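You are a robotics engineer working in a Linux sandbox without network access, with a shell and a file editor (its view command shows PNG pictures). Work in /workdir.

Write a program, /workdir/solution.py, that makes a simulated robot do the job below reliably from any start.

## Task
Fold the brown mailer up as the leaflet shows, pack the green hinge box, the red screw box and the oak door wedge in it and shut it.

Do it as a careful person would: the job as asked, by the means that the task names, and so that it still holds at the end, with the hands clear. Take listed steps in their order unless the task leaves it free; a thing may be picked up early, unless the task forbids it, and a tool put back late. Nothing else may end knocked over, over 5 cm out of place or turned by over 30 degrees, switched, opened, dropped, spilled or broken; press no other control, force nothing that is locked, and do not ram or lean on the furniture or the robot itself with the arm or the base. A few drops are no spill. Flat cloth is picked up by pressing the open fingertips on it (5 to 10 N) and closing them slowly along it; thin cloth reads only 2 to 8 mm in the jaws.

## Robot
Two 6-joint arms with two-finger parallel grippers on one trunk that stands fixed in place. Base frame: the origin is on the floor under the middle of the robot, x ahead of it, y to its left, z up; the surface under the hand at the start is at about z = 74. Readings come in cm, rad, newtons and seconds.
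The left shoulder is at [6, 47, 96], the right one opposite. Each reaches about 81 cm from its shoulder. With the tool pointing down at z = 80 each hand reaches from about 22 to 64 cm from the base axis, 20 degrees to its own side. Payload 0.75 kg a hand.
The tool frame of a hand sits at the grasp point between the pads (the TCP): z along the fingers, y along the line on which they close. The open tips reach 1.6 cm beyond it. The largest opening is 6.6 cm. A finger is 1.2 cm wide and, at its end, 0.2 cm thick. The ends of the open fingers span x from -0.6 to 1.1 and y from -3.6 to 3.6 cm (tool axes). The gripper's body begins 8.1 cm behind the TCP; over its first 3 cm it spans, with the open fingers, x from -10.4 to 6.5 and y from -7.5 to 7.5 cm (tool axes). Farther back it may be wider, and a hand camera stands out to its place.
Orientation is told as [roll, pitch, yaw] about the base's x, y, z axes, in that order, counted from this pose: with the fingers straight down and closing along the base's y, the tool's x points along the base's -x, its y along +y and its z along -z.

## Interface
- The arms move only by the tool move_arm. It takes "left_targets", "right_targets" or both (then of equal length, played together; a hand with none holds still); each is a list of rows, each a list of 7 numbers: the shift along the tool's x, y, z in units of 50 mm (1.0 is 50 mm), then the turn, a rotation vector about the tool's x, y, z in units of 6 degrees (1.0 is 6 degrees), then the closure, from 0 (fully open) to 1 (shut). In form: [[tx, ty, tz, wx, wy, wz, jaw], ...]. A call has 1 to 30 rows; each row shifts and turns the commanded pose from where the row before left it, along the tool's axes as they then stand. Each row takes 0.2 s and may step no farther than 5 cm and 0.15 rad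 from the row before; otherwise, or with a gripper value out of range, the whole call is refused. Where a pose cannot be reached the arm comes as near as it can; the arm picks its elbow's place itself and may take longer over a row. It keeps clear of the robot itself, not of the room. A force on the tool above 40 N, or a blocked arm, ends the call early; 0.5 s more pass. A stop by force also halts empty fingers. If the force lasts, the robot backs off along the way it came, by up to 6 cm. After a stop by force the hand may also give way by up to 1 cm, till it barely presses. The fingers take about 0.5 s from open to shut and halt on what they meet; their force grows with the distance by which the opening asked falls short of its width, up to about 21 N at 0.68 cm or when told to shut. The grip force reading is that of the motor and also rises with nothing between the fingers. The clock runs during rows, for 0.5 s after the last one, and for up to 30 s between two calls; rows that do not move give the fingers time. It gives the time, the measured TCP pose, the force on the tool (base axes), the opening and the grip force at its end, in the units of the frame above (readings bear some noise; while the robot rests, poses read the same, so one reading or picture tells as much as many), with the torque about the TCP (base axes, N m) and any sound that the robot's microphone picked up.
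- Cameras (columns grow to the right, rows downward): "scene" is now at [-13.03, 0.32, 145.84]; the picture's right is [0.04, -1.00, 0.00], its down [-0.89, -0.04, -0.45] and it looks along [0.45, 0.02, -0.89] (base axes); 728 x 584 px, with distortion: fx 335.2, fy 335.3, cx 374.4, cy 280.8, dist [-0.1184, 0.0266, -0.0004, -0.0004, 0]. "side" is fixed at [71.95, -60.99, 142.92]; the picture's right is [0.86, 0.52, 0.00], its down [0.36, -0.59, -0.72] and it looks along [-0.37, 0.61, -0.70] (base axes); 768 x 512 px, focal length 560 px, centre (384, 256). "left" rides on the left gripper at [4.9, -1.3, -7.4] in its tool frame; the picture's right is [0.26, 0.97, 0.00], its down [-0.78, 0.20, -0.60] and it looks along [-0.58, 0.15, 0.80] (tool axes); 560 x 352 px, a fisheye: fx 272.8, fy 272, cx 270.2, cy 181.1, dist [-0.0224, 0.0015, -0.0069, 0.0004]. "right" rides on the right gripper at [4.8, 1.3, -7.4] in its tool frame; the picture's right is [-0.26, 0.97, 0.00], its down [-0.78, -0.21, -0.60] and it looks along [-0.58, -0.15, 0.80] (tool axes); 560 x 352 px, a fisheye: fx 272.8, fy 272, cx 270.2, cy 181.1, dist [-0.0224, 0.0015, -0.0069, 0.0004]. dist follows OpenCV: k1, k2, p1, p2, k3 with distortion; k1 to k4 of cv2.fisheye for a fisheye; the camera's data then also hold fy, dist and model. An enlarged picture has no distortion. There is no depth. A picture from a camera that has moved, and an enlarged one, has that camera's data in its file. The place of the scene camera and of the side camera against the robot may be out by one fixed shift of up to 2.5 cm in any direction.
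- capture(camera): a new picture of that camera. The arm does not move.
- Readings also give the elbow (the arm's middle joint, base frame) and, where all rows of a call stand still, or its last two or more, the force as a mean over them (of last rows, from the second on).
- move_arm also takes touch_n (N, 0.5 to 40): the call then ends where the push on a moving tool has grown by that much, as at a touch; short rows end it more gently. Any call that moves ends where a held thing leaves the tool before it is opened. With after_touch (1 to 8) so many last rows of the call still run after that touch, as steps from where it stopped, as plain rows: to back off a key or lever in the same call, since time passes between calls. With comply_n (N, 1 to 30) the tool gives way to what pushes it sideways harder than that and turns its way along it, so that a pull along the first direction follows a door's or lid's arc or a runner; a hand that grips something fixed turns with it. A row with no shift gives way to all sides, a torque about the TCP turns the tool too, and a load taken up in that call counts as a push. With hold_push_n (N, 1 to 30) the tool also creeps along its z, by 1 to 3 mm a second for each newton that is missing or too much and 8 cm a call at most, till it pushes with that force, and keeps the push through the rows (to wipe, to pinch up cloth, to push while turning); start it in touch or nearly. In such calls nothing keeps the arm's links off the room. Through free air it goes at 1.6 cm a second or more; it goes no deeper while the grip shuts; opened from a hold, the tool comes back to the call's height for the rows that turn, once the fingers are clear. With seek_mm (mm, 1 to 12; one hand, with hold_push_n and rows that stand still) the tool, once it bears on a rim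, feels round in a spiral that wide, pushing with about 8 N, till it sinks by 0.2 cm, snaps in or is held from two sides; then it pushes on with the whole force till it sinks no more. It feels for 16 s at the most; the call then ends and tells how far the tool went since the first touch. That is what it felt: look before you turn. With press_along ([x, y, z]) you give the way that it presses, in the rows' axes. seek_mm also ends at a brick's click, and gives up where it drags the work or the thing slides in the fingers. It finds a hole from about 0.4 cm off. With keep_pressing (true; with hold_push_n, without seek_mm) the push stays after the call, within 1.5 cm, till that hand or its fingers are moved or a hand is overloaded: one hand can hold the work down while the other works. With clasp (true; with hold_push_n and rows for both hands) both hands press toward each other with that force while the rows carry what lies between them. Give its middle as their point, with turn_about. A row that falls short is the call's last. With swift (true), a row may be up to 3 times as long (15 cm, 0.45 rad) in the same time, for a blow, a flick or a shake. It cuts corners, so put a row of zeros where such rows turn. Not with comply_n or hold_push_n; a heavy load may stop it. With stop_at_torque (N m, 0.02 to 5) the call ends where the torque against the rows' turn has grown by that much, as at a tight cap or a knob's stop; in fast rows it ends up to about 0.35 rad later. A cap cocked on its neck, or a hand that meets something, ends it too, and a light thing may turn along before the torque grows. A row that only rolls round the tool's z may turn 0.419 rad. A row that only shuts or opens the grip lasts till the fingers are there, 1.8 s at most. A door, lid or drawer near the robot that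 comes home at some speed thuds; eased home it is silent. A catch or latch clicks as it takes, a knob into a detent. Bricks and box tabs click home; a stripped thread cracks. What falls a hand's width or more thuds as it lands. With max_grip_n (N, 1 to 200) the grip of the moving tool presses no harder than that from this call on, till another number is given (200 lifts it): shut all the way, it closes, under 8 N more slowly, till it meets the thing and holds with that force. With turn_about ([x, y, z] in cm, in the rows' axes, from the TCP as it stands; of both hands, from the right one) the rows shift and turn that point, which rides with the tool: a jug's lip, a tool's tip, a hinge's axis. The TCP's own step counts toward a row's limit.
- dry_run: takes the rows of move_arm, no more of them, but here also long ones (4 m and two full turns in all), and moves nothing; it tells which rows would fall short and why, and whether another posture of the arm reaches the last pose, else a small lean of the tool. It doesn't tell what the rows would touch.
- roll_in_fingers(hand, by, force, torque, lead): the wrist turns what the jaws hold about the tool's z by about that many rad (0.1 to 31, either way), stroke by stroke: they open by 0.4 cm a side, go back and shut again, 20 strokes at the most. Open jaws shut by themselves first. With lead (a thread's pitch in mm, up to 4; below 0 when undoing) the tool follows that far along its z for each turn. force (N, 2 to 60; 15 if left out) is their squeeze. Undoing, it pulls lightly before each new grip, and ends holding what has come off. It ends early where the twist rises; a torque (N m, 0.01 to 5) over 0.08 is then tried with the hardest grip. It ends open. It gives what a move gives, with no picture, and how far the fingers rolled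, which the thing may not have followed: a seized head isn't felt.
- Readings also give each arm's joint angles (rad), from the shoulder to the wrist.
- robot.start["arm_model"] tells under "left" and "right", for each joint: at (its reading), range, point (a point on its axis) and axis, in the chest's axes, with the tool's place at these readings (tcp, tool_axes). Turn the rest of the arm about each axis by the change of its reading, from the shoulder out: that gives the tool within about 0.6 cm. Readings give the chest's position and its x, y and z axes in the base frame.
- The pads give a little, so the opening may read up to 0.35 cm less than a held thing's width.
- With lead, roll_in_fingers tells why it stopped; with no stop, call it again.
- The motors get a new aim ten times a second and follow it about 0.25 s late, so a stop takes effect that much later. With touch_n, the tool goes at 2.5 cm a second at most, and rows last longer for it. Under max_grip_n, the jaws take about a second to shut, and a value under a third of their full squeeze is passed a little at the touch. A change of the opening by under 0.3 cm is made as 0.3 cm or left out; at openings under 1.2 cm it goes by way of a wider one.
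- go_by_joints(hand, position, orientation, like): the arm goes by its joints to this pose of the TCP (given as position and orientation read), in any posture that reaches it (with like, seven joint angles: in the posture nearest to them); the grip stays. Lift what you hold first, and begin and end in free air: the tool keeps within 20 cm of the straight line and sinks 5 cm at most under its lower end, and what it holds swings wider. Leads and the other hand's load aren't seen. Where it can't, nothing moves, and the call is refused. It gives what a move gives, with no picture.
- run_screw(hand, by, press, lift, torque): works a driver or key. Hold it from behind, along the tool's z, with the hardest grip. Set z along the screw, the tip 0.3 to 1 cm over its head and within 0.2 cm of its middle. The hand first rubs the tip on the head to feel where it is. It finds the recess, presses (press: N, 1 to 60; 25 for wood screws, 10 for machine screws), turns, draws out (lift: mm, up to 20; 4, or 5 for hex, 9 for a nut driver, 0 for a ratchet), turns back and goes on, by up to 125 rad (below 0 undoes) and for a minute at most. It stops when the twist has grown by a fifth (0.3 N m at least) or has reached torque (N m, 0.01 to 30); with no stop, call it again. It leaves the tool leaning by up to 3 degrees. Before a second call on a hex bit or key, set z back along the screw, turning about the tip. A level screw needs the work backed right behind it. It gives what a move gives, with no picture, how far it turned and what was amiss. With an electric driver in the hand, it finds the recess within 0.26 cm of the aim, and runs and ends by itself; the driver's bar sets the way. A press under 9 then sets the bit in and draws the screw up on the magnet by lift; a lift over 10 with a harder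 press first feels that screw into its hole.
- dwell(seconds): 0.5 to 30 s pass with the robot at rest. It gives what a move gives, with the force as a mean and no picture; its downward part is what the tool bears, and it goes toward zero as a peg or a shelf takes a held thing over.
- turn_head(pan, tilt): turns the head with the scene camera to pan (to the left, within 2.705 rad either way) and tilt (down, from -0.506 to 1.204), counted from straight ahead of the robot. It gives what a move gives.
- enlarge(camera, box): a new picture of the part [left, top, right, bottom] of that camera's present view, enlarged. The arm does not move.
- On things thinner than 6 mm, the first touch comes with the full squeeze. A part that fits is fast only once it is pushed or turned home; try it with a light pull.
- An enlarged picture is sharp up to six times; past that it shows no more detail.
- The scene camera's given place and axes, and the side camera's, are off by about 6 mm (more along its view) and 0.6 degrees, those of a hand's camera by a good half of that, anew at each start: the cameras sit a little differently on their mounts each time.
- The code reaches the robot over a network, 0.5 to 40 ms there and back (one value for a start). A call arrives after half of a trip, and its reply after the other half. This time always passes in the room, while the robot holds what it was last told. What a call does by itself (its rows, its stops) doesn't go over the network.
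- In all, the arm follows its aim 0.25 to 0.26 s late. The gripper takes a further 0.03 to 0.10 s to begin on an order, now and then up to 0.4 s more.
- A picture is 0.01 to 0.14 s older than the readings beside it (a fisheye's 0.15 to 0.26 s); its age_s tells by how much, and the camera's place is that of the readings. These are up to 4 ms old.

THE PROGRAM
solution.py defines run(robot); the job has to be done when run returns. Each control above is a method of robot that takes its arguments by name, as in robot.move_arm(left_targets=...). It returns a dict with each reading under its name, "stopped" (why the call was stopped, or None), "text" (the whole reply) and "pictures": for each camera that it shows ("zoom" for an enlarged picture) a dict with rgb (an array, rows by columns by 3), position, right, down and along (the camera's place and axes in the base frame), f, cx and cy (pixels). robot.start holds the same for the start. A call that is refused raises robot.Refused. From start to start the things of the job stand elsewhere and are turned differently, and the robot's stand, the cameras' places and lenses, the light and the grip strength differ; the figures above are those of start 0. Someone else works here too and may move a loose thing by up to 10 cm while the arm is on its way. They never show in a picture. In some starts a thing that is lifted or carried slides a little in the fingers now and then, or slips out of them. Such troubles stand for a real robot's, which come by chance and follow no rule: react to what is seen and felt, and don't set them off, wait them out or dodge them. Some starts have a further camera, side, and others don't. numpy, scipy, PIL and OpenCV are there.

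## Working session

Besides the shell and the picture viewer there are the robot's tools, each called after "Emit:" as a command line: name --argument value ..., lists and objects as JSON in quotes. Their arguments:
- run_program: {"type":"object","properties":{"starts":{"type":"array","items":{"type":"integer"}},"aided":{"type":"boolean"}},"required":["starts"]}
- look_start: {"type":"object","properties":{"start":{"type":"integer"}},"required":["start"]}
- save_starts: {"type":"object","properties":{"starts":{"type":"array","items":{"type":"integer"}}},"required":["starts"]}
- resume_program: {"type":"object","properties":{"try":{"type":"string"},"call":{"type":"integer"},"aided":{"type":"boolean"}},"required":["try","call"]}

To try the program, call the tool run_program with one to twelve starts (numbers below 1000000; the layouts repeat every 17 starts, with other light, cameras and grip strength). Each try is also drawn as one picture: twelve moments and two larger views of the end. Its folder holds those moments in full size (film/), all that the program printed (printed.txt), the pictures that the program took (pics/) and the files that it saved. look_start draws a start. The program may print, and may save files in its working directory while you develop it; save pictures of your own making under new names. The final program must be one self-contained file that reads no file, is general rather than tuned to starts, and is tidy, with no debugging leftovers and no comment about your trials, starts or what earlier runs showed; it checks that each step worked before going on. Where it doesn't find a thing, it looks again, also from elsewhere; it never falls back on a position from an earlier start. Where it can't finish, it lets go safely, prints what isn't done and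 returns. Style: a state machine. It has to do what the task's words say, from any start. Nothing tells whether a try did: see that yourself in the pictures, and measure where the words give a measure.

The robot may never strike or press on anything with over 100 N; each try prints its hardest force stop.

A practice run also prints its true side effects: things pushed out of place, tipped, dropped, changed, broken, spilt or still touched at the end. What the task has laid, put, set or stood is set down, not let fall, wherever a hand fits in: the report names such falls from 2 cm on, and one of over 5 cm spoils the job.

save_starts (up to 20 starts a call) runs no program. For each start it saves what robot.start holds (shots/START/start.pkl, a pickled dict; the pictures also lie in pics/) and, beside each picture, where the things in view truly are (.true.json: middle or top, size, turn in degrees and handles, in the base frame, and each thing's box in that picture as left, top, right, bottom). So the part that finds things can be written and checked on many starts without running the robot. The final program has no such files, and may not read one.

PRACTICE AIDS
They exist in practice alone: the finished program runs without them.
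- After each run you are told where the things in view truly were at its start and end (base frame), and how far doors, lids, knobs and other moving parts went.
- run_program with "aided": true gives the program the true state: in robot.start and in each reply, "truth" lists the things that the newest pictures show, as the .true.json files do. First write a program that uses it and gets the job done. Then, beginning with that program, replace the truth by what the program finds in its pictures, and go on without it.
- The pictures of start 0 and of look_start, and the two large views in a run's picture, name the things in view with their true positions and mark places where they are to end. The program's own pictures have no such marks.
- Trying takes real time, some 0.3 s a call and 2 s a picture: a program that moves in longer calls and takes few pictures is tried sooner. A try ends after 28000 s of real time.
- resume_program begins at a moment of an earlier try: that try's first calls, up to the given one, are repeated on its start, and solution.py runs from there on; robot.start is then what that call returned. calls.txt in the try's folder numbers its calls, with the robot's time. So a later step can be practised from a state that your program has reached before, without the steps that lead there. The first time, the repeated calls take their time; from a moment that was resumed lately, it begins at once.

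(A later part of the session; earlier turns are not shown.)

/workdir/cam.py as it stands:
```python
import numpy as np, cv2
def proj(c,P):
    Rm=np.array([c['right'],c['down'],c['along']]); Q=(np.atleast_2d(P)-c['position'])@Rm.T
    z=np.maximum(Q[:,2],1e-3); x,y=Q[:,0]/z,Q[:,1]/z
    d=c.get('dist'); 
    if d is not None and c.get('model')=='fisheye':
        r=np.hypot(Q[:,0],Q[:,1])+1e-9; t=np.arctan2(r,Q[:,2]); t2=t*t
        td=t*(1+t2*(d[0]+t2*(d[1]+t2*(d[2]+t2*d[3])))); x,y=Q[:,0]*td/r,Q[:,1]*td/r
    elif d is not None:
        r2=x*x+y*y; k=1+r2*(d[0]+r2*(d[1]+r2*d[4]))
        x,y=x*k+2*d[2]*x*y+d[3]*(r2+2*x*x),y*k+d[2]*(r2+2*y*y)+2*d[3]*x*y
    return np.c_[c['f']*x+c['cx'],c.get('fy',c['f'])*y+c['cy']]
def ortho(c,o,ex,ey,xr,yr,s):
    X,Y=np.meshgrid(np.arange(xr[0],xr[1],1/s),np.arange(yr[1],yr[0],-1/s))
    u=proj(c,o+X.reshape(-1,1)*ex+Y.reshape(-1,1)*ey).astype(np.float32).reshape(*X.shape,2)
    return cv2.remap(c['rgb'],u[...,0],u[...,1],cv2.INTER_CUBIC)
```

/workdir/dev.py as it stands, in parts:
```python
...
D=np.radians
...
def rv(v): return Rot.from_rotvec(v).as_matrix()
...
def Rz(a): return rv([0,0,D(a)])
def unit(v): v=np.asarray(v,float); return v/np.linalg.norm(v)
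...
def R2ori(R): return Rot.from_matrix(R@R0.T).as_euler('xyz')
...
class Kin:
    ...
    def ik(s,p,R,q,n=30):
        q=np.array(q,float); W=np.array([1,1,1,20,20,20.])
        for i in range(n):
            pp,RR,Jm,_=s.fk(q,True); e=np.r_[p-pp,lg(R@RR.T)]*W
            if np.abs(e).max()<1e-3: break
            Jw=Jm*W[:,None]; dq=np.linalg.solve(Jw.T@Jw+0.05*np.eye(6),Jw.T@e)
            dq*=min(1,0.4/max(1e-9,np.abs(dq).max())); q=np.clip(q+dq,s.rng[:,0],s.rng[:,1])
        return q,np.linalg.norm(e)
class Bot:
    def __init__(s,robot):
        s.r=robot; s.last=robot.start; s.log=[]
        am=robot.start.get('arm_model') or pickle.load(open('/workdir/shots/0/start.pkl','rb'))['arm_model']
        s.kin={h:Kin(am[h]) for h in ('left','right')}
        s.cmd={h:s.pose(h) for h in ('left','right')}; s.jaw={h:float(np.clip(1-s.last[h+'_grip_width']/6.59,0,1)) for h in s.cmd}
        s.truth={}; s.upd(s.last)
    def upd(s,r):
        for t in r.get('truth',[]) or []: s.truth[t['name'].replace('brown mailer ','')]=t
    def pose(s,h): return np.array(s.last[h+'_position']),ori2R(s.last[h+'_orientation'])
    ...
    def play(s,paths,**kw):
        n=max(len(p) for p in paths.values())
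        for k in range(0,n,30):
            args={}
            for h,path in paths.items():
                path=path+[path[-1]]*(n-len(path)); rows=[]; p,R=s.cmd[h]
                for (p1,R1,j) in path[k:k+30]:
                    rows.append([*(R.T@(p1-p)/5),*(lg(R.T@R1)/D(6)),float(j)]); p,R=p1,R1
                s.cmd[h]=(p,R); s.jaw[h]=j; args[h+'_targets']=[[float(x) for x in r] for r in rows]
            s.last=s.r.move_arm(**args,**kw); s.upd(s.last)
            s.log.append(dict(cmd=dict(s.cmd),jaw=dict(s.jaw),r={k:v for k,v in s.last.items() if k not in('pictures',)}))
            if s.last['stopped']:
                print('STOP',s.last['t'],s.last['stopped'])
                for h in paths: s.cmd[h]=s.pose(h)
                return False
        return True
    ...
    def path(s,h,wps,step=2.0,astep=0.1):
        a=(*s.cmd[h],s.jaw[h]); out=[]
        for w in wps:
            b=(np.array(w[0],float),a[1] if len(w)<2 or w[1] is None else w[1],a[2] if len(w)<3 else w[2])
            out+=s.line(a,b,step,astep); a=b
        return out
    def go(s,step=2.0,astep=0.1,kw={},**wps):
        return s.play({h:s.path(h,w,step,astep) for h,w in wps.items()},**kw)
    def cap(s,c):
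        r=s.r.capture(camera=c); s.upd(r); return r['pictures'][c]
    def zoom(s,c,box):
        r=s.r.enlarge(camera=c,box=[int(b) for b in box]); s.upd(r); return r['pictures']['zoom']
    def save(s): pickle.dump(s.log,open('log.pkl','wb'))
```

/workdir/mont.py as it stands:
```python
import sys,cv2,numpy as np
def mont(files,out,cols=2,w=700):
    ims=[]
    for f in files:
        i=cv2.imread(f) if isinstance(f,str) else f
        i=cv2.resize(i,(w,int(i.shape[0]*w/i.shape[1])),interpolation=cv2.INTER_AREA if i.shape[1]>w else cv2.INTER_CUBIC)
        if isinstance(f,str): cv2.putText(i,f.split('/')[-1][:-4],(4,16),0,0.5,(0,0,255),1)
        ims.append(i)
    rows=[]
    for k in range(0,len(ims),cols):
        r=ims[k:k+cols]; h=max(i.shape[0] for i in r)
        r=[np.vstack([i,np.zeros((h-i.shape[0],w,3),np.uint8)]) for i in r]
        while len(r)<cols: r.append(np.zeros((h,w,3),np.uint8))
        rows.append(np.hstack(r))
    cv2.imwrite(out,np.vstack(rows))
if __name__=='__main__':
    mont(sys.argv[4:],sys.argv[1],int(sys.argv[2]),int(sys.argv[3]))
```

View /workdir/v/a.png

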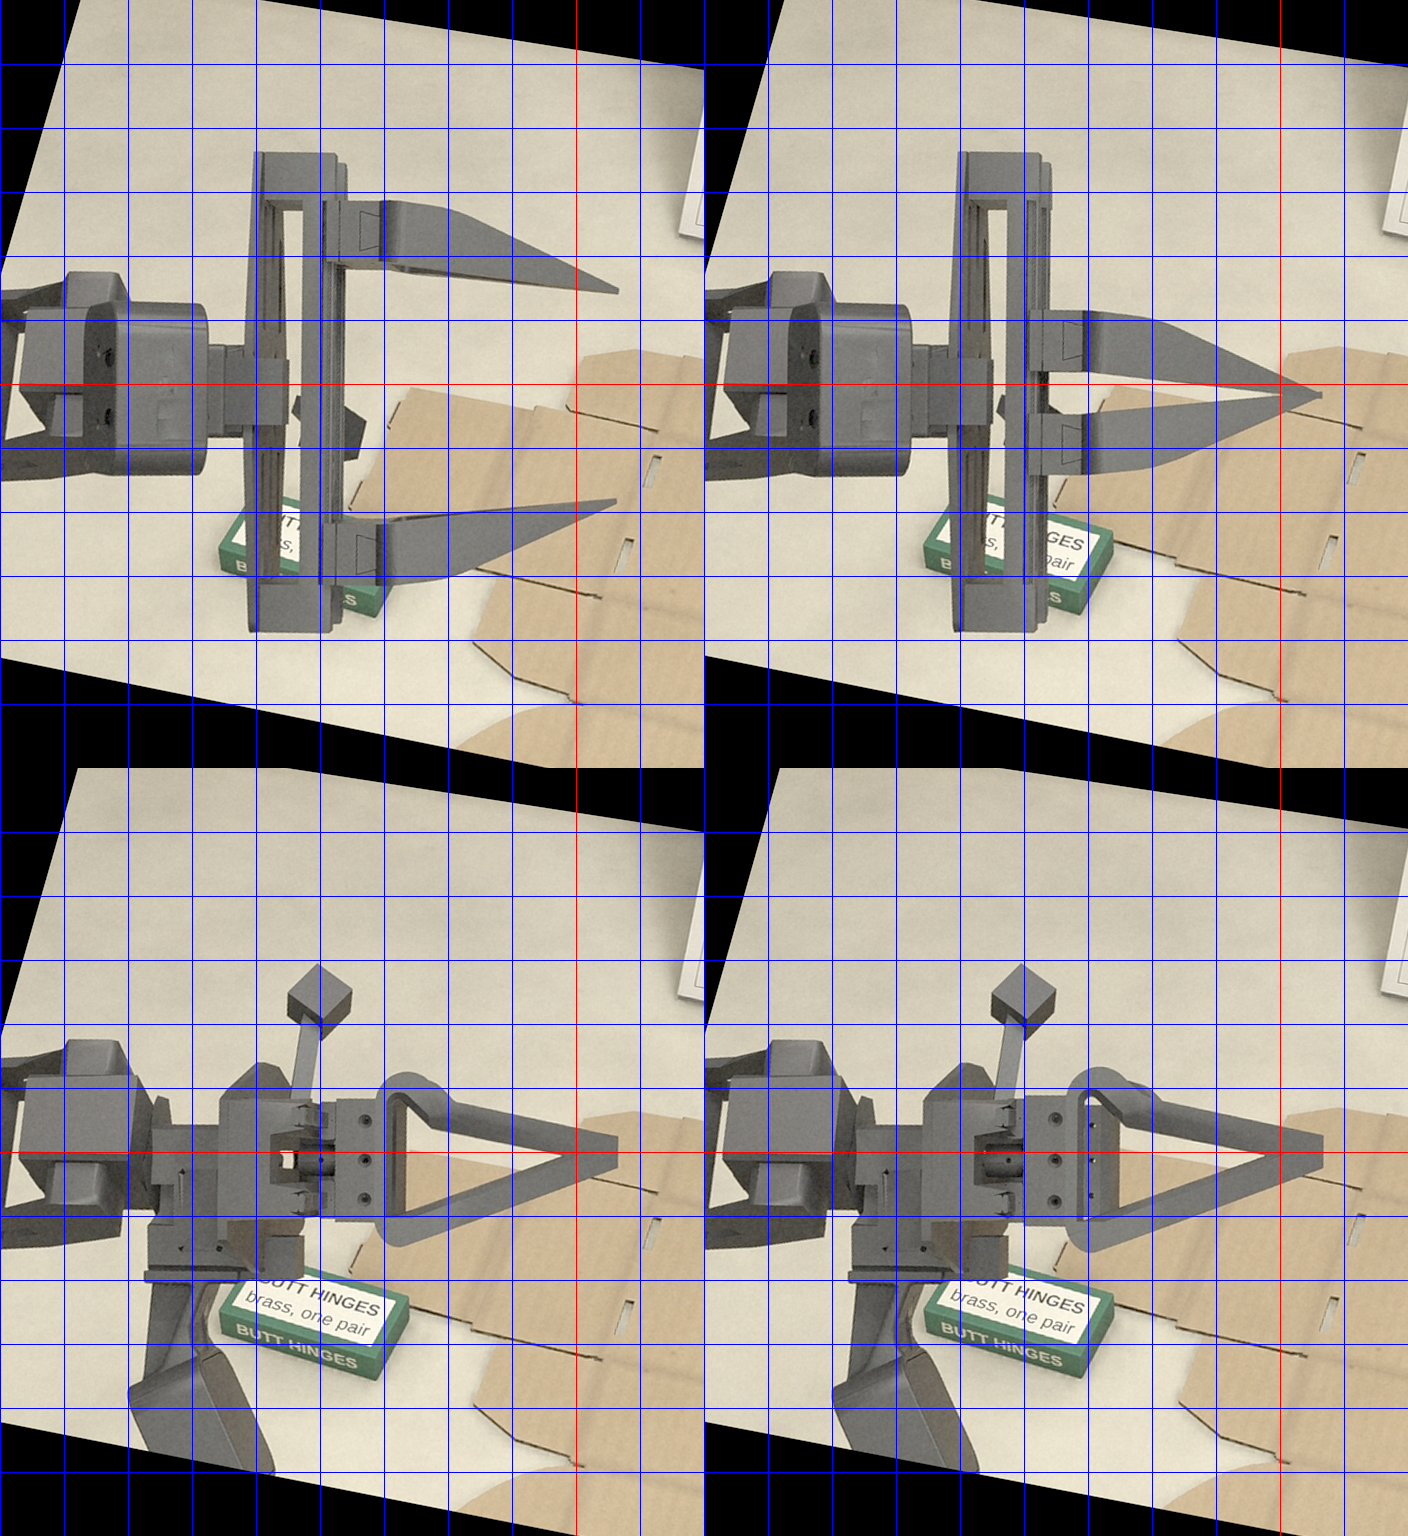

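View /workdir/v/b.png

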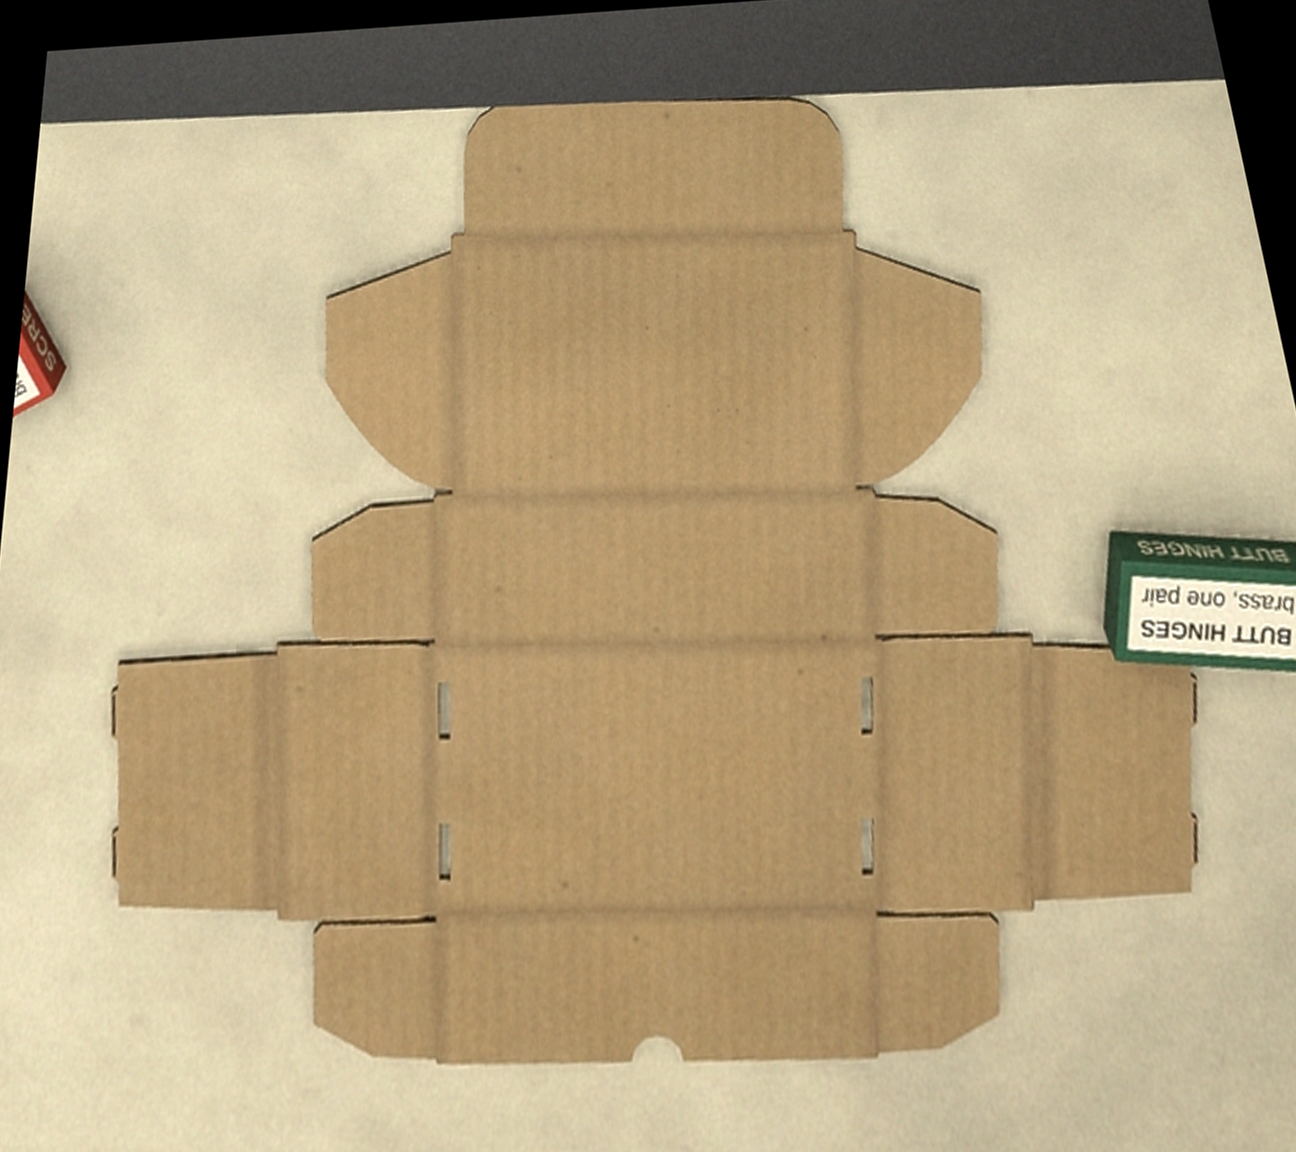

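```bash
cd /workdir
cat >> dev.py <<'E'
def frame(z,y):
    z=unit(z); y=np.asarray(y,float); y=unit(y-z*(y@z)); return np.array([np.cross(y,z),y,z]).T
def width(j): return 6.59*(1-j)
class MF:
    def __init__(s,c,yaw): s.o=np.array([c[0],c[1],74.]); s.R=Rz(yaw)
    def wp(s,tip,R,jaw,side=0):
        R=s.R@R; return (s.o+s.R@np.array(tip,float)-R@[0,side*width(jaw)/2,1.6],R,jaw)
    def tip(s,b,h,side=0):
        p,R=b.pose(h); return np.round(s.R.T@(p+R@[0,side*b.last[h+'_grip_width']/2,1.6]-s.o),2)
def check(b,h,path):
    q=b.q(h); out=[]
    for p,R,j in path:
        q,e=b.kin[h].ik(p,R,q); out.append(q)
        if e>0.05: print('UNREACH',h,np.round(p,1),np.round(q,2),round(e,2)); return None
    out=np.array(out)
    if np.abs(out[:,4]).min()<0.2: print('SING',h,np.abs(out[:,4]).min())
    return out
SH={'left ':'l','right ':'r','outer wall':'O','inner wall':'I','wall top':'T','front ear':'FE','back ear':'BE','lid wing':'W','front wall':'F','back wall':'B','tuck flap':'TK'}
def short(n):
    n=n.replace('brown mailer ','')
    for a,c in SH.items(): n=n.replace(a,c)
    return n
def ang(b,r=None):
    T=(r or b.last).get('truth') or []
    s=' '.join(f"{short(t['name'])}={t['now']:.0f}" for t in sorted(T,key=lambda t:short(t['name'])) if 'now' in t and abs(t['now'])>0.5)
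    m=[t for t in T if t['name']=='brown mailer']
    return s+(f" | {m[0]['centre']} {m[0]['yaw']} tilt{m[0]['tilt']}" if m else '')
def az(a,el):
    return np.array([np.cos(D(a))*np.cos(D(el)),np.sin(D(a))*np.cos(D(el)),-np.sin(D(el))])
def goj(b,h,wp,like=None):
    p,R,j=wp
    kw={} if like is None else dict(like=[float(like[0]),float(like[1]),0.]+[float(x) for x in like[2:]])
    r=b.r.go_by_joints(hand=h,position=[float(x) for x in p],orientation=[float(x) for x in R2ori(R)],**kw)
    b.last={**b.last,**r}; b.cmd[h]=(p,R)
def view(b,M,cam='side',at=(0,0,3),half=110):
    from cam import proj
    c=b.r.start['pictures'].get(cam) if hasattr(b,'_') else None
    if c is None: c=pickle.load(open('/workdir/shots/%d/start.pkl'%b.sn,'rb'))['pictures'][cam]
    u=proj(c,M.o+M.R@np.array(at,float))[0]; H,W=c['rgb'].shape[:2]; hy=half*H/W
    u=np.clip(u,[half,hy],[W-half,H-hy])
    return b.zoom(cam,[u[0]-half,u[1]-hy,u[0]+half,u[1]+hy])
E
python3 - <<'E'
import re
s=open('/workdir/dev.py').read()
s=s.replace("""            if s.last['stopped']:
""","""            bad=[(k,v) for k,v in s.last.items() if 'reach' in k or 'short' in k]
            if bad:
                print('SHORT',s.last['t'],bad)
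                for h in paths:
                    if any(h in k for k,v in bad): s.cmd[h]=s.pose(h)
            if s.last['stopped']:
""")
open('/workdir/dev.py','w').write(s)
E
cat > solution.py <<'E'
import sys; sys.path.insert(0,'/workdir')
from dev import *
def run(robot):
    b=Bot(robot); b.sn=6; M=MF([32.4,-5.9],-98)
    RL=frame(az(20,65),az(110,0))
    RR=frame(az(180,38),[0,0,1])
    if RR[1,0]>0: RR=RR@Rz(180)
    side=-1 if RR[2,1]>0 else 1
    wl=[M.wp((-4,0,8),RL,1),M.wp((-4,0,1.5),RL,1)]
    wr=[M.wp((27,0,12),RR,0.3,side),M.wp((25,0,1.5),RR,0.3,side)]
    print(check(b,'left',b.path('left',wl))[-1],check(b,'right',b.path('right',wr))[-1])
    b.go(left=wl,right=wr,step=2.5,astep=0.14)
    def rep(s=''): print(s,b.last['t'],'L',M.tip(b,'left'),b.last['left_contact_force'],'R',M.tip(b,'right',side),b.last['right_contact_force'],ang(b))
    rep()
    for z in (0.5,-0.3,-1.0):
        b.go(left=[M.wp((-4,0,z),RL,1)],right=[M.wp((25,0,z*0.6),RR,0.3,side)],step=0.4); rep(z)
    view(b,M,at=(15,0,0))
    for x in (23.5,22.5,21.5,20.5,19.5):
        b.go(right=[M.wp((x,0,-0.3),RR,0.3,side)],step=0.4); rep(x)
    view(b,M,at=(15,0,0)); b.cap('right')
    for z in (0.5,1.2,2,3):
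        b.go(right=[M.wp((19.5,0,z),RR,0.3,side)],step=0.4); rep(z)
    view(b,M,at=(15,0,0))
    b.save()
E
```

```text
(no output)
```

Emit:
run_program --starts '[6]' --aided true

```text
start 6: the program ran to its end; ended at 22 s after 17 calls; force stops 8, the hardest at 53 N; side effects: none; picture: runs/006_start6/film.png
truly, at the start (base frame, cm): brown mailer middle [32.4, -5.9, 74.1], turned -98.0 degrees; green hinge box middle [24.9, 40.8, 74.9], turned -17.0 degrees; brown mailer inside top [32.8, -5.9, 74.3], turned -98.0 degrees; red screw box middle [28.6, -34.8, 74.9], turned -167.0 degrees; oak door wedge middle [42.0, -30.8, 74.9], turned 155.0 degrees; brown mailer right back ear middle [39.4, -18.7, 74.1], turned to 0.0 degrees (shut 90.0, open 0.0); brown mailer right lid wing middle [48.3, -18.9, 74.1], turned to 0.0 degrees (shut 90.0, open 0.0); brown mailer right wall top middle [30.2, -22.0, 74.1], turned to 0.0 degrees (shut 90.0, open 0.0); brown mailer left outer wall middle [34.1, 6.7, 74.1], turned to -0.0 degrees (shut 90.0, open 0.0); brown mailer right inner wall middle [29.7, -25.4, 74.1], turned to 0.0 degrees (shut 90.0, open 0.0); brown mailer left wall top middle [34.6, 10.2, 74.1], turned to 0.0 degrees (shut 90.0, open 0.0); brown mailer right outer wall middle [30.7, -18.5, 74.1], turned to -0.0 degrees (shut 90.0, open 0.0); brown mailer left inner wall middle [35.0, 13.6, 74.1], turned to 0.0 degrees (shut 90.0, open 0.0); brown mailer left back ear middle [42.6, 4.6, 74.1], turned to 0.0 degrees (shut 90.0, open 0.0); brown mailer left front ear middle [25.4, 6.9, 74.1], turned to -0.0 degrees (shut 90.0, open 0.0); brown mailer back wall middle [41.1, -7.1, 74.1], turned to -0.0 degrees (shut 90.0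, open 0.0)
truly, at the end (base frame, cm): brown mailer middle [32.5, -6.2, 74.1], turned -98.0 degrees; green hinge box middle [24.9, 40.8, 74.9], turned -17.0 degrees; brown mailer inside top [32.9, -6.2, 74.3], turned -98.0 degrees; red screw box middle [29.4, -32.2, 74.9], turned -170.0 degrees; oak door wedge middle [42.0, -30.8, 74.9], turned 155.0 degrees; brown mailer right inner wall middle [29.9, -25.7, 74.2], turned to 0.0 degrees (shut 90.0, open 0.0); brown mailer right wall top middle [30.4, -22.3, 74.2], turned to 0.0 degrees (shut 90.0, open 0.0); brown mailer right outer wall middle [30.9, -18.8, 74.2], turned to 0.0 degrees (shut 90.0, open 0.0); brown mailer front wall middle [23.8, -5.0, 74.2], turned to 0.1 degrees (shut 90.0, open 0.0); brown mailer left outer wall middle [34.2, 6.5, 74.2], turned to 0.0 degrees (shut 90.0, open 0.0); brown mailer back wall middle [41.3, -7.3, 74.1], turned to -0.0 degrees (shut 90.0, open 0.0); brown mailer left front ear middle [25.5, 6.6, 74.2], turned to 0.0 degrees (shut 90.0, open 0.0); brown mailer left back ear middle [42.7, 4.3, 74.2], turned to 0.0 degrees (shut 90.0, open 0.0); brown mailer right front ear middle [22.4, -16.7, 74.2], turned to -0.0 degrees (shut 90.0, open 0.0); brown mailer left wall top middle [34.7, 9.9, 74.2], turned to -0.0 degrees (shut 90.0, open 0.0); brown mailer right back ear middle [39.6, -19.0, 74.2], turned to 0.0 degrees (shut 90.0, open 0.0)
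truly, parts that move: brown mailer right back ear turns from 90 (shut) to 0 (open) degrees: 0 at the start, 0 to 0 on the way, 0 at the end; brown mailer right lid wing turns from 90 (shut) to 0 (open) degrees: 0 at the start, 0 to 0 on the way, 0 at the end; brown mailer right wall top turns from 90 (shut) to 0 (open) degrees: 0 at the start, 0 to 0 on the way, 0 at the end; brown mailer left outer wall turns from 90 (shut) to 0 (open) degrees: -0 at the start, -0 to -0 on the way, 0 at the end; brown mailer right inner wall turns from 90 (shut) to 0 (open) degrees: 0 at the start, 0 to 0 on the way, 0 at the end; brown mailer left wall top turns from 90 (shut) to 0 (open) degrees: 0 at the start, 0 to 0 on the way, -0 at the end; brown mailer right outer wall turns from 90 (shut) to 0 (open) degrees: -0 at the start, -0 to -0 on the way, 0 at the end; brown mailer left inner wall turns from 90 (shut) to 0 (open) degrees: 0 at the start, 0 to 0 on the way, -0 at the end
right hand): the force on the tool passed its limit at 43 N (the readings are from after the stop); the commanded pose is now the measured one
-0.3 6.4 L [-3.67  0.11  0.85] [0.4, -1.4, 1.2] R [24.24  0.19  2.25] [-1.5, -1.5, 6.7]  | [32.4, -5.9, 74.1] -98.0 tilt0
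STOP 8.2 stopped in row 7 (right hand): the force on the tool passed its limit at 47 N (the readings are from after the stop); the commanded pose is now the measured one
-1.0 8.2 L [-3.4   0.33  0.84] [-0.5, -0.9, 2.9] R [23.87  0.14  2.21] [-1.1, -0.9, 6.9]  | [32.5, -6.1, 74.1] -98.0 tilt0
STOP 9.8 stopped in row 6 (right hand): the force on the tool passed its limit at 44 N (the readings are from after the stop); the commanded pose is now the measured one
23.5 9.8 L [-3.42  0.29  0.83] [-0.1, 0.6, 2.8] R [23.42  0.11  2.2 ] [-0.1, 0.4, 6.2]  | [32.5, -6.1, 74.1] -98.0 tilt0
STOP 11.5 stopped in row 6 (right hand): the force on the tool passed its limit at 47 N (the readings are from after the stop); the commanded pose is now the measured one
22.5 11.5 L [-3.42  0.28  0.84] [0.2, -0.6, -0.7] R [22.67  0.29  2.13] [-2.5, 0.0, 8.1]  | [32.5, -6.1, 74.1] -98.0 tilt0
STOP 13.4 stopped in row 7 (right hand): the force on the tool passed its limit at 53 N (the readings are from after the stop); the commanded pose is now the measured one
21.5 13.4 L [-3.42  0.28  0.84] [-0.6, 2.3, 5.0] R [21.83  0.73  2.11] [-2.0, -1.7, 9.6]  | [32.5, -6.2, 74.1] -98.0 tilt0
STOP 15.2 stopped in row 7 (right hand): the force on the tool passed its limit at 49 N (the readings are from after the stop); the commanded pose is now the measured one
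20.5 15.2 L [-3.37  0.26  0.86] [-0.2, 0.7, 0.2] R [21.05  1.04  2.1 ] [0.5, 0.7, 3.1]  | [32.5, -6.2, 74.1] -98.0 tilt0
STOP 17.3 stopped in row 8 (right hand): the force on the tool passed its limit at 42 N (the readings are from after the stop); the commanded pose is now the measured one
19.5 17.3 L [-3.38  0.26  0.86] [-1.1, 1.6, 0.7] R [19.53  1.19  1.82] [0.7, 1.2, 1.6]  | [32.5, -6.2, 74.1] -98.0 tilt0
0.5 18.9 L [-3.37  0.26  0.86] [0.0, 0.8, 0.2] R [19.24  0.88  1.63] [-0.5, 3.4, 16.7]  | [32.5, -6.2, 74.1] -98.0 tilt0
1.2 19.8 L [-3.37  0.26  0.87] [-0.3, 0.4, 0.3] R [19.43  0.73  1.54] [4.3, 1.9, 3.0]  | [32.5, -6.2, 74.1] -98.0 tilt0
2 20.8 L [-3.37  0.26  0.87] [0.3, 1.5, 0.5] R [19.87 -0.05  1.66] [2.6, 0.3, -4.0]  | [32.5, -6.2, 74.1] -98.0 tilt0
3 21.9 L [-3.36  0.26  0.87] [-0.4, 0.3, -0.4] R [19.84  0.03  2.68] [2.0, 1.1, -4.6]  | [32.5, -6.2, 74.1] -98.0 tilt0
```

```bash
cd /workdir; cat > solution.py <<'E'
import sys; sys.path.insert(0,'/workdir')
from dev import *
def run(robot):
    b=Bot(robot); b.sn=6; M=MF([32.4,-5.9],-98)
    RR=frame(az(160,65),az(70,0))
    RL=frame(az(0,38),[0,0,1])
    if RL[1,0]>0: RL=RL@Rz(180)
    side=-1 if RL[2,1]>0 else 1
    wr=[M.wp((4,0,8),RR,1),M.wp((4,0,1.5),RR,1)]
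    wl=[M.wp((-27,0,12),RL,0.3,side),M.wp((-25,0,1.5),RL,0.3,side)]
    print(check(b,'left',b.path('left',wl))[-1],check(b,'right',b.path('right',wr))[-1])
    b.go(left=wl,right=wr,step=2.5,astep=0.14)
    def rep(s=''): print(s,b.last['t'],'L',M.tip(b,'left',side),b.last['left_contact_force'],'R',M.tip(b,'right'),b.last['right_contact_force'],ang(b))
    rep()
    for z in (0.5,-0.1,-0.7):
        b.go(right=[M.wp((4,0,z),RR,1)],left=[M.wp((-25,0,z*0.6),RL,0.3,side)],step=0.4); rep(z)
    view(b,M,'scene',at=(-18,0,0),half=60)
    for x in (23.5,22.5,21.5,20.5,19.5):
        b.go(left=[M.wp((-x,0,-0.3),RL,0.3,side)],step=0.4); rep(x)
    view(b,M,'scene',at=(-18,0,0),half=60); b.cap('left')
    for z in (0.5,1.2,2,3):
        b.go(left=[M.wp((-19.5,0,z),RL,0.3,side)],step=0.4); rep(z)
    view(b,M,'scene',at=(-18,0,0),half=60)
    b.save()
E
```

```text
(no output)
```

Emit:
run_program --starts '[6]' --aided true

```text
start 6: the program ran to its end; ended at 17 s after 17 calls; force stops 0; side effects: hp mailer is still touched; picture: runs/007_start6/film.png
truly, at the start (base frame, cm): brown mailer middle [32.4, -5.9, 74.1], turned -98.0 degrees; green hinge box middle [24.9, 40.8, 74.9], turned -17.0 degrees; brown mailer inside top [32.8, -5.9, 74.3], turned -98.0 degrees; red screw box middle [28.6, -34.8, 74.9], turned -167.0 degrees; oak door wedge middle [42.0, -30.8, 74.9], turned 155.0 degrees; brown mailer right back ear middle [39.4, -18.7, 74.1], turned to 0.0 degrees (shut 90.0, open 0.0); brown mailer right lid wing middle [48.3, -18.9, 74.1], turned to 0.0 degrees (shut 90.0, open 0.0); brown mailer right wall top middle [30.2, -22.0, 74.1], turned to 0.0 degrees (shut 90.0, open 0.0); brown mailer left outer wall middle [34.1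, 6.7, 74.1], turned to -0.0 degrees (shut 90.0, open 0.0); brown mailer right inner wall middle [29.7, -25.4, 74.1], turned to 0.0 degrees (shut 90.0, open 0.0); brown mailer left wall top middle [34.6, 10.2, 74.1], turned to 0.0 degrees (shut 90.0, open 0.0); brown mailer right outer wall middle [30.7, -18.5, 74.1], turned to -0.0 degrees (shut 90.0, open 0.0); brown mailer left inner wall middle [35.0, 13.6, 74.1], turned to 0.0 degrees (shut 90.0, open 0.0); brown mailer left back ear middle [42.6, 4.6, 74.1], turned to 0.0 degrees (shut 90.0, open 0.0); brown mailer left front ear middle [25.4, 6.9, 74.1], turned to -0.0 degrees (shut 90.0, open 0.0); brown mailer back wall middle [41.1, -7.1, 74.1], turned to -0.0 degrees (shut 90.0, open 0.0)
truly, at the end (base frame, cm): brown mailer middle [32.3, -8.4, 74.1], turned -96.0 degrees; green hinge box middle [24.9, 40.8, 74.9], turned -17.0 degrees; brown mailer inside top [32.7, -8.5, 74.3], turned -96.0 degrees; red screw box middle [28.6, -34.8, 74.9], turned -167.0 degrees; oak door wedge middle [42.0, -30.8, 74.9], turned 155.0 degrees; brown mailer left inner wall middle [34.3, 11.1, 74.3], turned to 1.0 degrees (shut 90.0, open 0.0); brown mailer left wall top middle [34.0, 7.7, 74.2], turned to 0.9 degrees (shut 90.0, open 0.0); brown mailer back wall middle [41.1, -9.3, 74.1], turned to 0.0 degrees (shut 90.0, open 0.0); brown mailer front wall middle [23.6, -7.5, 74.2], turned to 0.1 degrees (shut 90.0, open 0.0); brown mailer left outer wall middle [33.6, 4.2, 74.2], turned to 0.0 degrees (shut 90.0, open 0.0); brown mailer right outer wall middle [31.0, -21.1, 74.2], turned to 0.0 degrees (shut 90.0, open 0.0); brown mailer left front ear middle [24.9, 4.1, 74.2], turned to 0.0 degrees (shut 90.0, open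 0.0); brown mailer right back ear middle [39.7, -21.0, 74.2], turned to 0.0 degrees (shut 90.0, open 0.0); brown mailer right front ear middle [22.5, -19.2, 74.2], turned to 0.0 degrees (shut 90.0, open 0.0); brown mailer left back ear middle [42.1, 2.4, 74.2], turned to 0.0 degrees (shut 90.0, open 0.0); brown mailer right wall top middle [30.6, -24.6, 74.2], turned to -0.0 degrees (shut 90.0, open 0.0)
truly, parts that move: brown mailer right back ear turns from 90 (shut) to 0 (open) degrees: 0 at the start, 0 to 0 on the way, 0 at the end; brown mailer right lid wing turns from 90 (shut) to 0 (open) degrees: 0 at the start, 0 to 0 on the way, 0 at the end; brown mailer right wall top turns from 90 (shut) to 0 (open) degrees: 0 at the start, 0 to 0 on the way, -0 at the end; brown mailer left outer wall turns from 90 (shut) to 0 (open) degrees: -0 at the start, -0 to 1.9 on the way, 0 at the end; brown mailer right inner wall turns from 90 (shut) to 0 (open) degrees: 0 at the start, 0 to 0 on the way, -0 at the end; brown mailer left wall top turns from 90 (shut) to 0 (open) degrees: 0 at the start, 0 to 2.1 on the way, 0.9 at the end; brown mailer right outer wall turns from 90 (shut) to 0 (open) degrees: -0 at the start, -0 to 0.1 on the way, 0 at the end; brown mailer left inner wall turns from 90 (shut) to 0 (open) degrees: 0 at the start, 0 to 1.9 on the way, 1 at the end
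SING right 0.18002207419373958
[ 0.37734764  0.58725591  2.10968173  1.44340385  0.88238982 -0.99874233] [0.9328697  0.48391602 2.0561095  0.35875993 0.18002207 2.65186173]
 4.2 L [-24.86  -0.16   1.83] [-2.5, 2.0, 3.1] R [3.7  0.55 2.04] [0.5, 0.6, 2.8]  | [32.4, -5.9, 74.1] -98.0 tilt0
0.5 5.5 L [-24.8   -0.05   0.81] [-1.9, 2.0, 2.5] R [3.73 0.54 1.06] [1.1, 0.3, 1.1]  | [32.4, -5.9, 74.1] -98.0 tilt0
-0.1 6.4 L [-24.82  -0.05   0.71] [-3.9, 4.6, 7.1] R [3.77 0.49 0.37] [0.3, 0.7, 1.9]  | [32.4, -5.9, 74.1] -98.0 tilt0
-0.7 7.4 L [-2.482e+01 -1.000e-02  7.000e-01] [-8.2, 9.8, 17.0] R [ 3.76  0.49 -0.08] [0.4, -0.8, 4.8]  | [32.4, -5.9, 74.1] -98.0 tilt0
23.5 8.8 L [-24.4    0.54   0.7 ] [-7.7, 15.5, 20.2] R [ 3.75  0.49 -0.09] [-0.1, -1.3, 5.9]  | [32.4, -5.8, 74.1] -98.0 tilt0
22.5 9.9 L [-23.81   1.08   0.73] [-5.6, 16.7, 21.7] R [ 3.74  0.49 -0.1 ] [-1.5, -1.3, 6.0]  | [32.4, -5.8, 74.1] -98.0 tilt0
21.5 11.0 L [-22.94   1.55   0.71] [-2.9, 15.1, 14.1] R [ 3.76  0.52 -0.09] [-1.1, -4.0, 10.2]  | [32.4, -6.2, 74.1] -98.0 tilt0
20.5 12.1 L [-22.13   1.72   0.73] [-0.9, 10.2, 6.7] R [ 3.79  0.6  -0.1 ] [-3.3, -4.7, 12.7]  | [32.4, -7.0, 74.1] -98.0 tilt0
19.5 13.2 L [-21.32   1.91   0.71] [-2.5, 15.6, 13.6] R [ 3.83  0.66 -0.1 ] [-0.8, -3.3, 8.1]  | [32.4, -7.8, 74.1] -98.0 tilt0
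0.5 14.3 L [-21.11   1.78   0.73] [4.8, 9.1, 3.4] R [ 3.83  0.66 -0.1 ] [-2.0, -5.2, 9.8]  | [32.4, -8.0, 74.1] -98.0 tilt0
1.2 15.2 L [-20.8    1.14   0.76] [5.8, 3.6, -4.3] R [ 3.83  0.65 -0.09] [-1.8, -4.2, 9.4]  | [32.3, -8.3, 74.1] -96.0 tilt0
2 16.1 L [-20.57   0.92   1.55] [5.2, 4.4, -3.8] R [ 3.83  0.65 -0.09] [-0.2, -3.8, 7.0] lI=2 lO=2 lT=2 | [32.3, -8.4, 74.1] -96.0 tilt0
3 17.2 L [-19.38   0.17   2.87] [3.0, -2.7, -4.5] R [ 3.83  0.65 -0.1 ] [-0.6, -3.5, 6.6] lI=1 lT=1 | [32.3, -8.4, 74.1] -96.0 tilt0
```

```bash
cd /workdir; python3 mont.py v/a.png 2 600 $(ls runs/007_start6/pics/*.png | grep -v 000)
```

```text
(no output)
```

View /workdir/v/a.png

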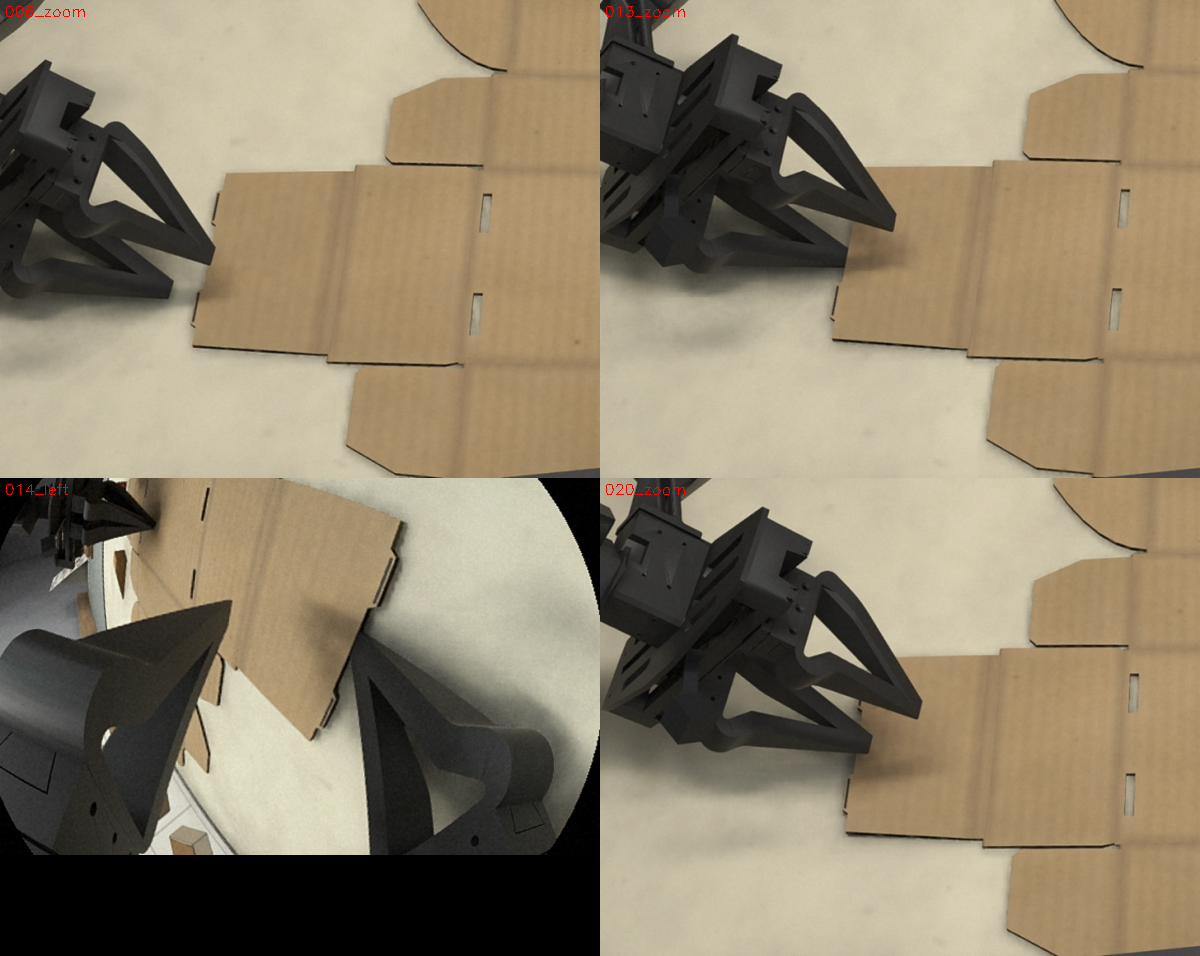

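```bash
cd /workdir
cat > fit0.py <<'E'
from dev import *; from cam import *
from scipy.ndimage import map_coordinates as mc
from scipy.optimize import least_squares
HALF=[(0,-10.85),(0.45,-10.93),(0.85,-11.25),(1.05,-11.9),(9.23,-11.9),(9.23,-11.68),(11.85,-11.47),(14.26,-10.1),(14.26,-6.25),(14.0,-5.95),None,(14.3,-5.75),(15.75,-5.75),(15.75,-5.38),(22.4,-5.1),(22.4,-3.98),(22.65,-3.85),(22.65,-2.0),(22.4,-1.87),
(22.4,1.87),(22.65,2.0),(22.65,3.85),(22.4,3.98),(22.4,5.1),(15.75,5.38),(15.75,5.75),(14.3,5.75),None,(14.0,5.95),(14.26,6.25),(14.26,10.1),(11.85,11.47),(9.23,11.68),None,(9.6,12.25),(11,13.15),(12.3,14.6),(13.6,16.5),(13.6,20.1),(8.43,22.1),(8.43,22.75),(7.9,22.75),(7.9,26.4),(7.65,27.4),(6.9,28.15),(5.9,28.45),(0,28.45)]
def samples(step=0.35):
    P=[];N=[];S=[]
    for i,(a,b) in enumerate(zip(HALF[:-1],HALF[1:])):
        if a is None or b is None: continue
        a=np.array(a);b=np.array(b);L=np.linalg.norm(b-a)
        if L<0.8: continue
        t=(b-a)/L
        for s in np.linspace(0.25,L-0.25,max(1,int(L/step))):
            for sg in (1,-1): P.append([sg*(a+t*s)[0],(a+t*s)[1],0.3]);N.append([sg*t[1],-t[0],0]);S.append((i,s/L))
    return np.array(P),np.array(N),np.array(S)
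def moved(c,x):
    R=rv(x[3:6]); return {**c,'position':c['position']+x[:3],'right':R@c['right'],'down':R@c['down'],'along':R@c['along']}
def feat(c):
    im=cv2.GaussianBlur(c['rgb'].astype(np.float32),(0,0),0.7)
    return im[...,0]-im[...,2]-0.15*im[...,1], im.mean(2)
def edges(c,F,P,N,rng):
    u=proj(c,P); n=proj(c,P+0.05*N)-u; t=proj(c,P+0.05*np.cross(N,[0,0,1]))-u
    t/=np.linalg.norm(t,axis=1)[:,None]; m=np.c_[t[:,1],-t[:,0]]; m*=np.sign((m*n).sum(1))[:,None]
    s=np.arange(-rng-2,rng+2.01,0.5); q=u[:,None]+m[:,None]*s[None,:,None]
    f=mc(F[0],[q[...,1],q[...,0]],order=1,cval=np.nan); v=mc(F[1],[q[...,1],q[...,0]],order=1,cval=np.nan)
    g=f[:,:-4]-f[:,4:]; g=np.nan_to_num(g,nan=-99); k=np.clip(g.argmax(1),1,g.shape[1]-2); i=np.arange(len(k))
    d=s[2:-2][k]+0.5*np.clip(0.5*(g[i,k-1]-g[i,k+1])/np.minimum(g[i,k-1]-2*g[i,k]+g[i,k+1],-1e-6),-1,1)
    out=v[i,np.minimum(k+2+12,len(s)-1)]
    ok=(g[i,k]>8)&(np.maximum(out,v[:,-1])>110)&~np.isnan(f).any(1)&((P-c['position'])@c['along']>0)
    return u+m*d[:,None],m,ok
def fitcam(c,P,N,x=None,rs=(30,20,12,8,5,3,3),prior=0.3):
    F=feat(c); x=np.zeros(6) if x is None else x
    for rng in rs:
        e,m,ok=edges(moved(c,x),F,P,N,rng)
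        f=lambda x: np.r_[((proj(moved(c,x),P[ok])-e[ok])*m[ok]).sum(1),x*[1,1,1,20,20,20]*prior]
        x=least_squares(f,x,loss='cauchy',f_scale=max(0.6,rng/5)).x
    r=f(x)[:-6]; return x,r,ok,e
if __name__=='__main__':
    np.set_printoptions(precision=2,suppress=True,linewidth=200)
    P,N,S=samples(); M=MF([50.9,-0.6],88); Pw=P@M.R.T+M.o; Nw=N@M.R.T
    shots,g=pickle.load(open('runs/005_start1/shots.pkl','rb'))
    c=shots[1]; x,r,ok,e=fitcam(c,Pw,Nw); print(x[:3],np.degrees(x[3:]),np.median(np.abs(r)),ok.mean())
    c2=moved(c,x); u,m,ok=edges(c2,feat(c),Pw,Nw,5); p0=proj(c2,Pw); sc=((proj(c2,Pw+Nw*0.1)-p0)*m).sum(1)*10; d=((u-p0)*m).sum(1)/sc
    for i in np.unique(S[:,0]).astype(int):
        k=ok&(S[:,0]==i)
        if k.sum()>1: print(HALF[i],HALF[i+1],np.round(np.polyval(np.polyfit(S[k,1],d[k],1),[0,1]) if len(set(S[k,1]))>2 else np.mean(d[k]),2))
E
python3 fit0.py
```

```text
[-0.51 -0.71 -0.06] [ 0.53 -0.09 -0.24] 0.3052072484295235 0.8899082568807339
(1.05, -11.9) (9.23, -11.9) [-0.   -0.03]
(9.23, -11.68) (11.85, -11.47) [-0.01  0.05]
(11.85, -11.47) (14.26, -10.1) [0.04 0.03]
(14.26, -10.1) (14.26, -6.25) [0.04 0.03]
(14.3, -5.75) (15.75, -5.75) [0.05 0.05]
(15.75, -5.38) (22.4, -5.1) [0.02 0.01]
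(22.4, -5.1) (22.4, -3.98) [-0.03 -0.02]
(22.65, -3.85) (22.65, -2.0) [-0.04 -0.03]
(22.4, -1.87) (22.4, 1.87) [-0.03 -0.03]
(22.65, 2.0) (22.65, 3.85) [-0.06 -0.02]
(22.4, 3.98) (22.4, 5.1) [-0.02 -0.04]
(22.4, 5.1) (15.75, 5.38) [-0.38  0.13]
(15.75, 5.75) (14.3, 5.75) [0.07 0.06]
(14.26, 6.25) (14.26, 10.1) [0.03 0.03]
(14.26, 10.1) (11.85, 11.47) [ 0.02 -0.01]
(11.85, 11.47) (9.23, 11.68) [0.01 0.01]
(9.6, 12.25) (11, 13.15) [0.   0.01]
(11, 13.15) (12.3, 14.6) [0.01 0.04]
(12.3, 14.6) (13.6, 16.5) [0.05 0.02]
(13.6, 16.5) (13.6, 20.1) [0.07 0.06]
(13.6, 20.1) (8.43, 22.1) [ 0.07 -0.06]
(7.9, 22.75) (7.9, 26.4) [-0.01 -0.01]
(7.9, 26.4) (7.65, 27.4) -0.1
(7.65, 27.4) (6.9, 28.15) [-0.16 -0.18]
```

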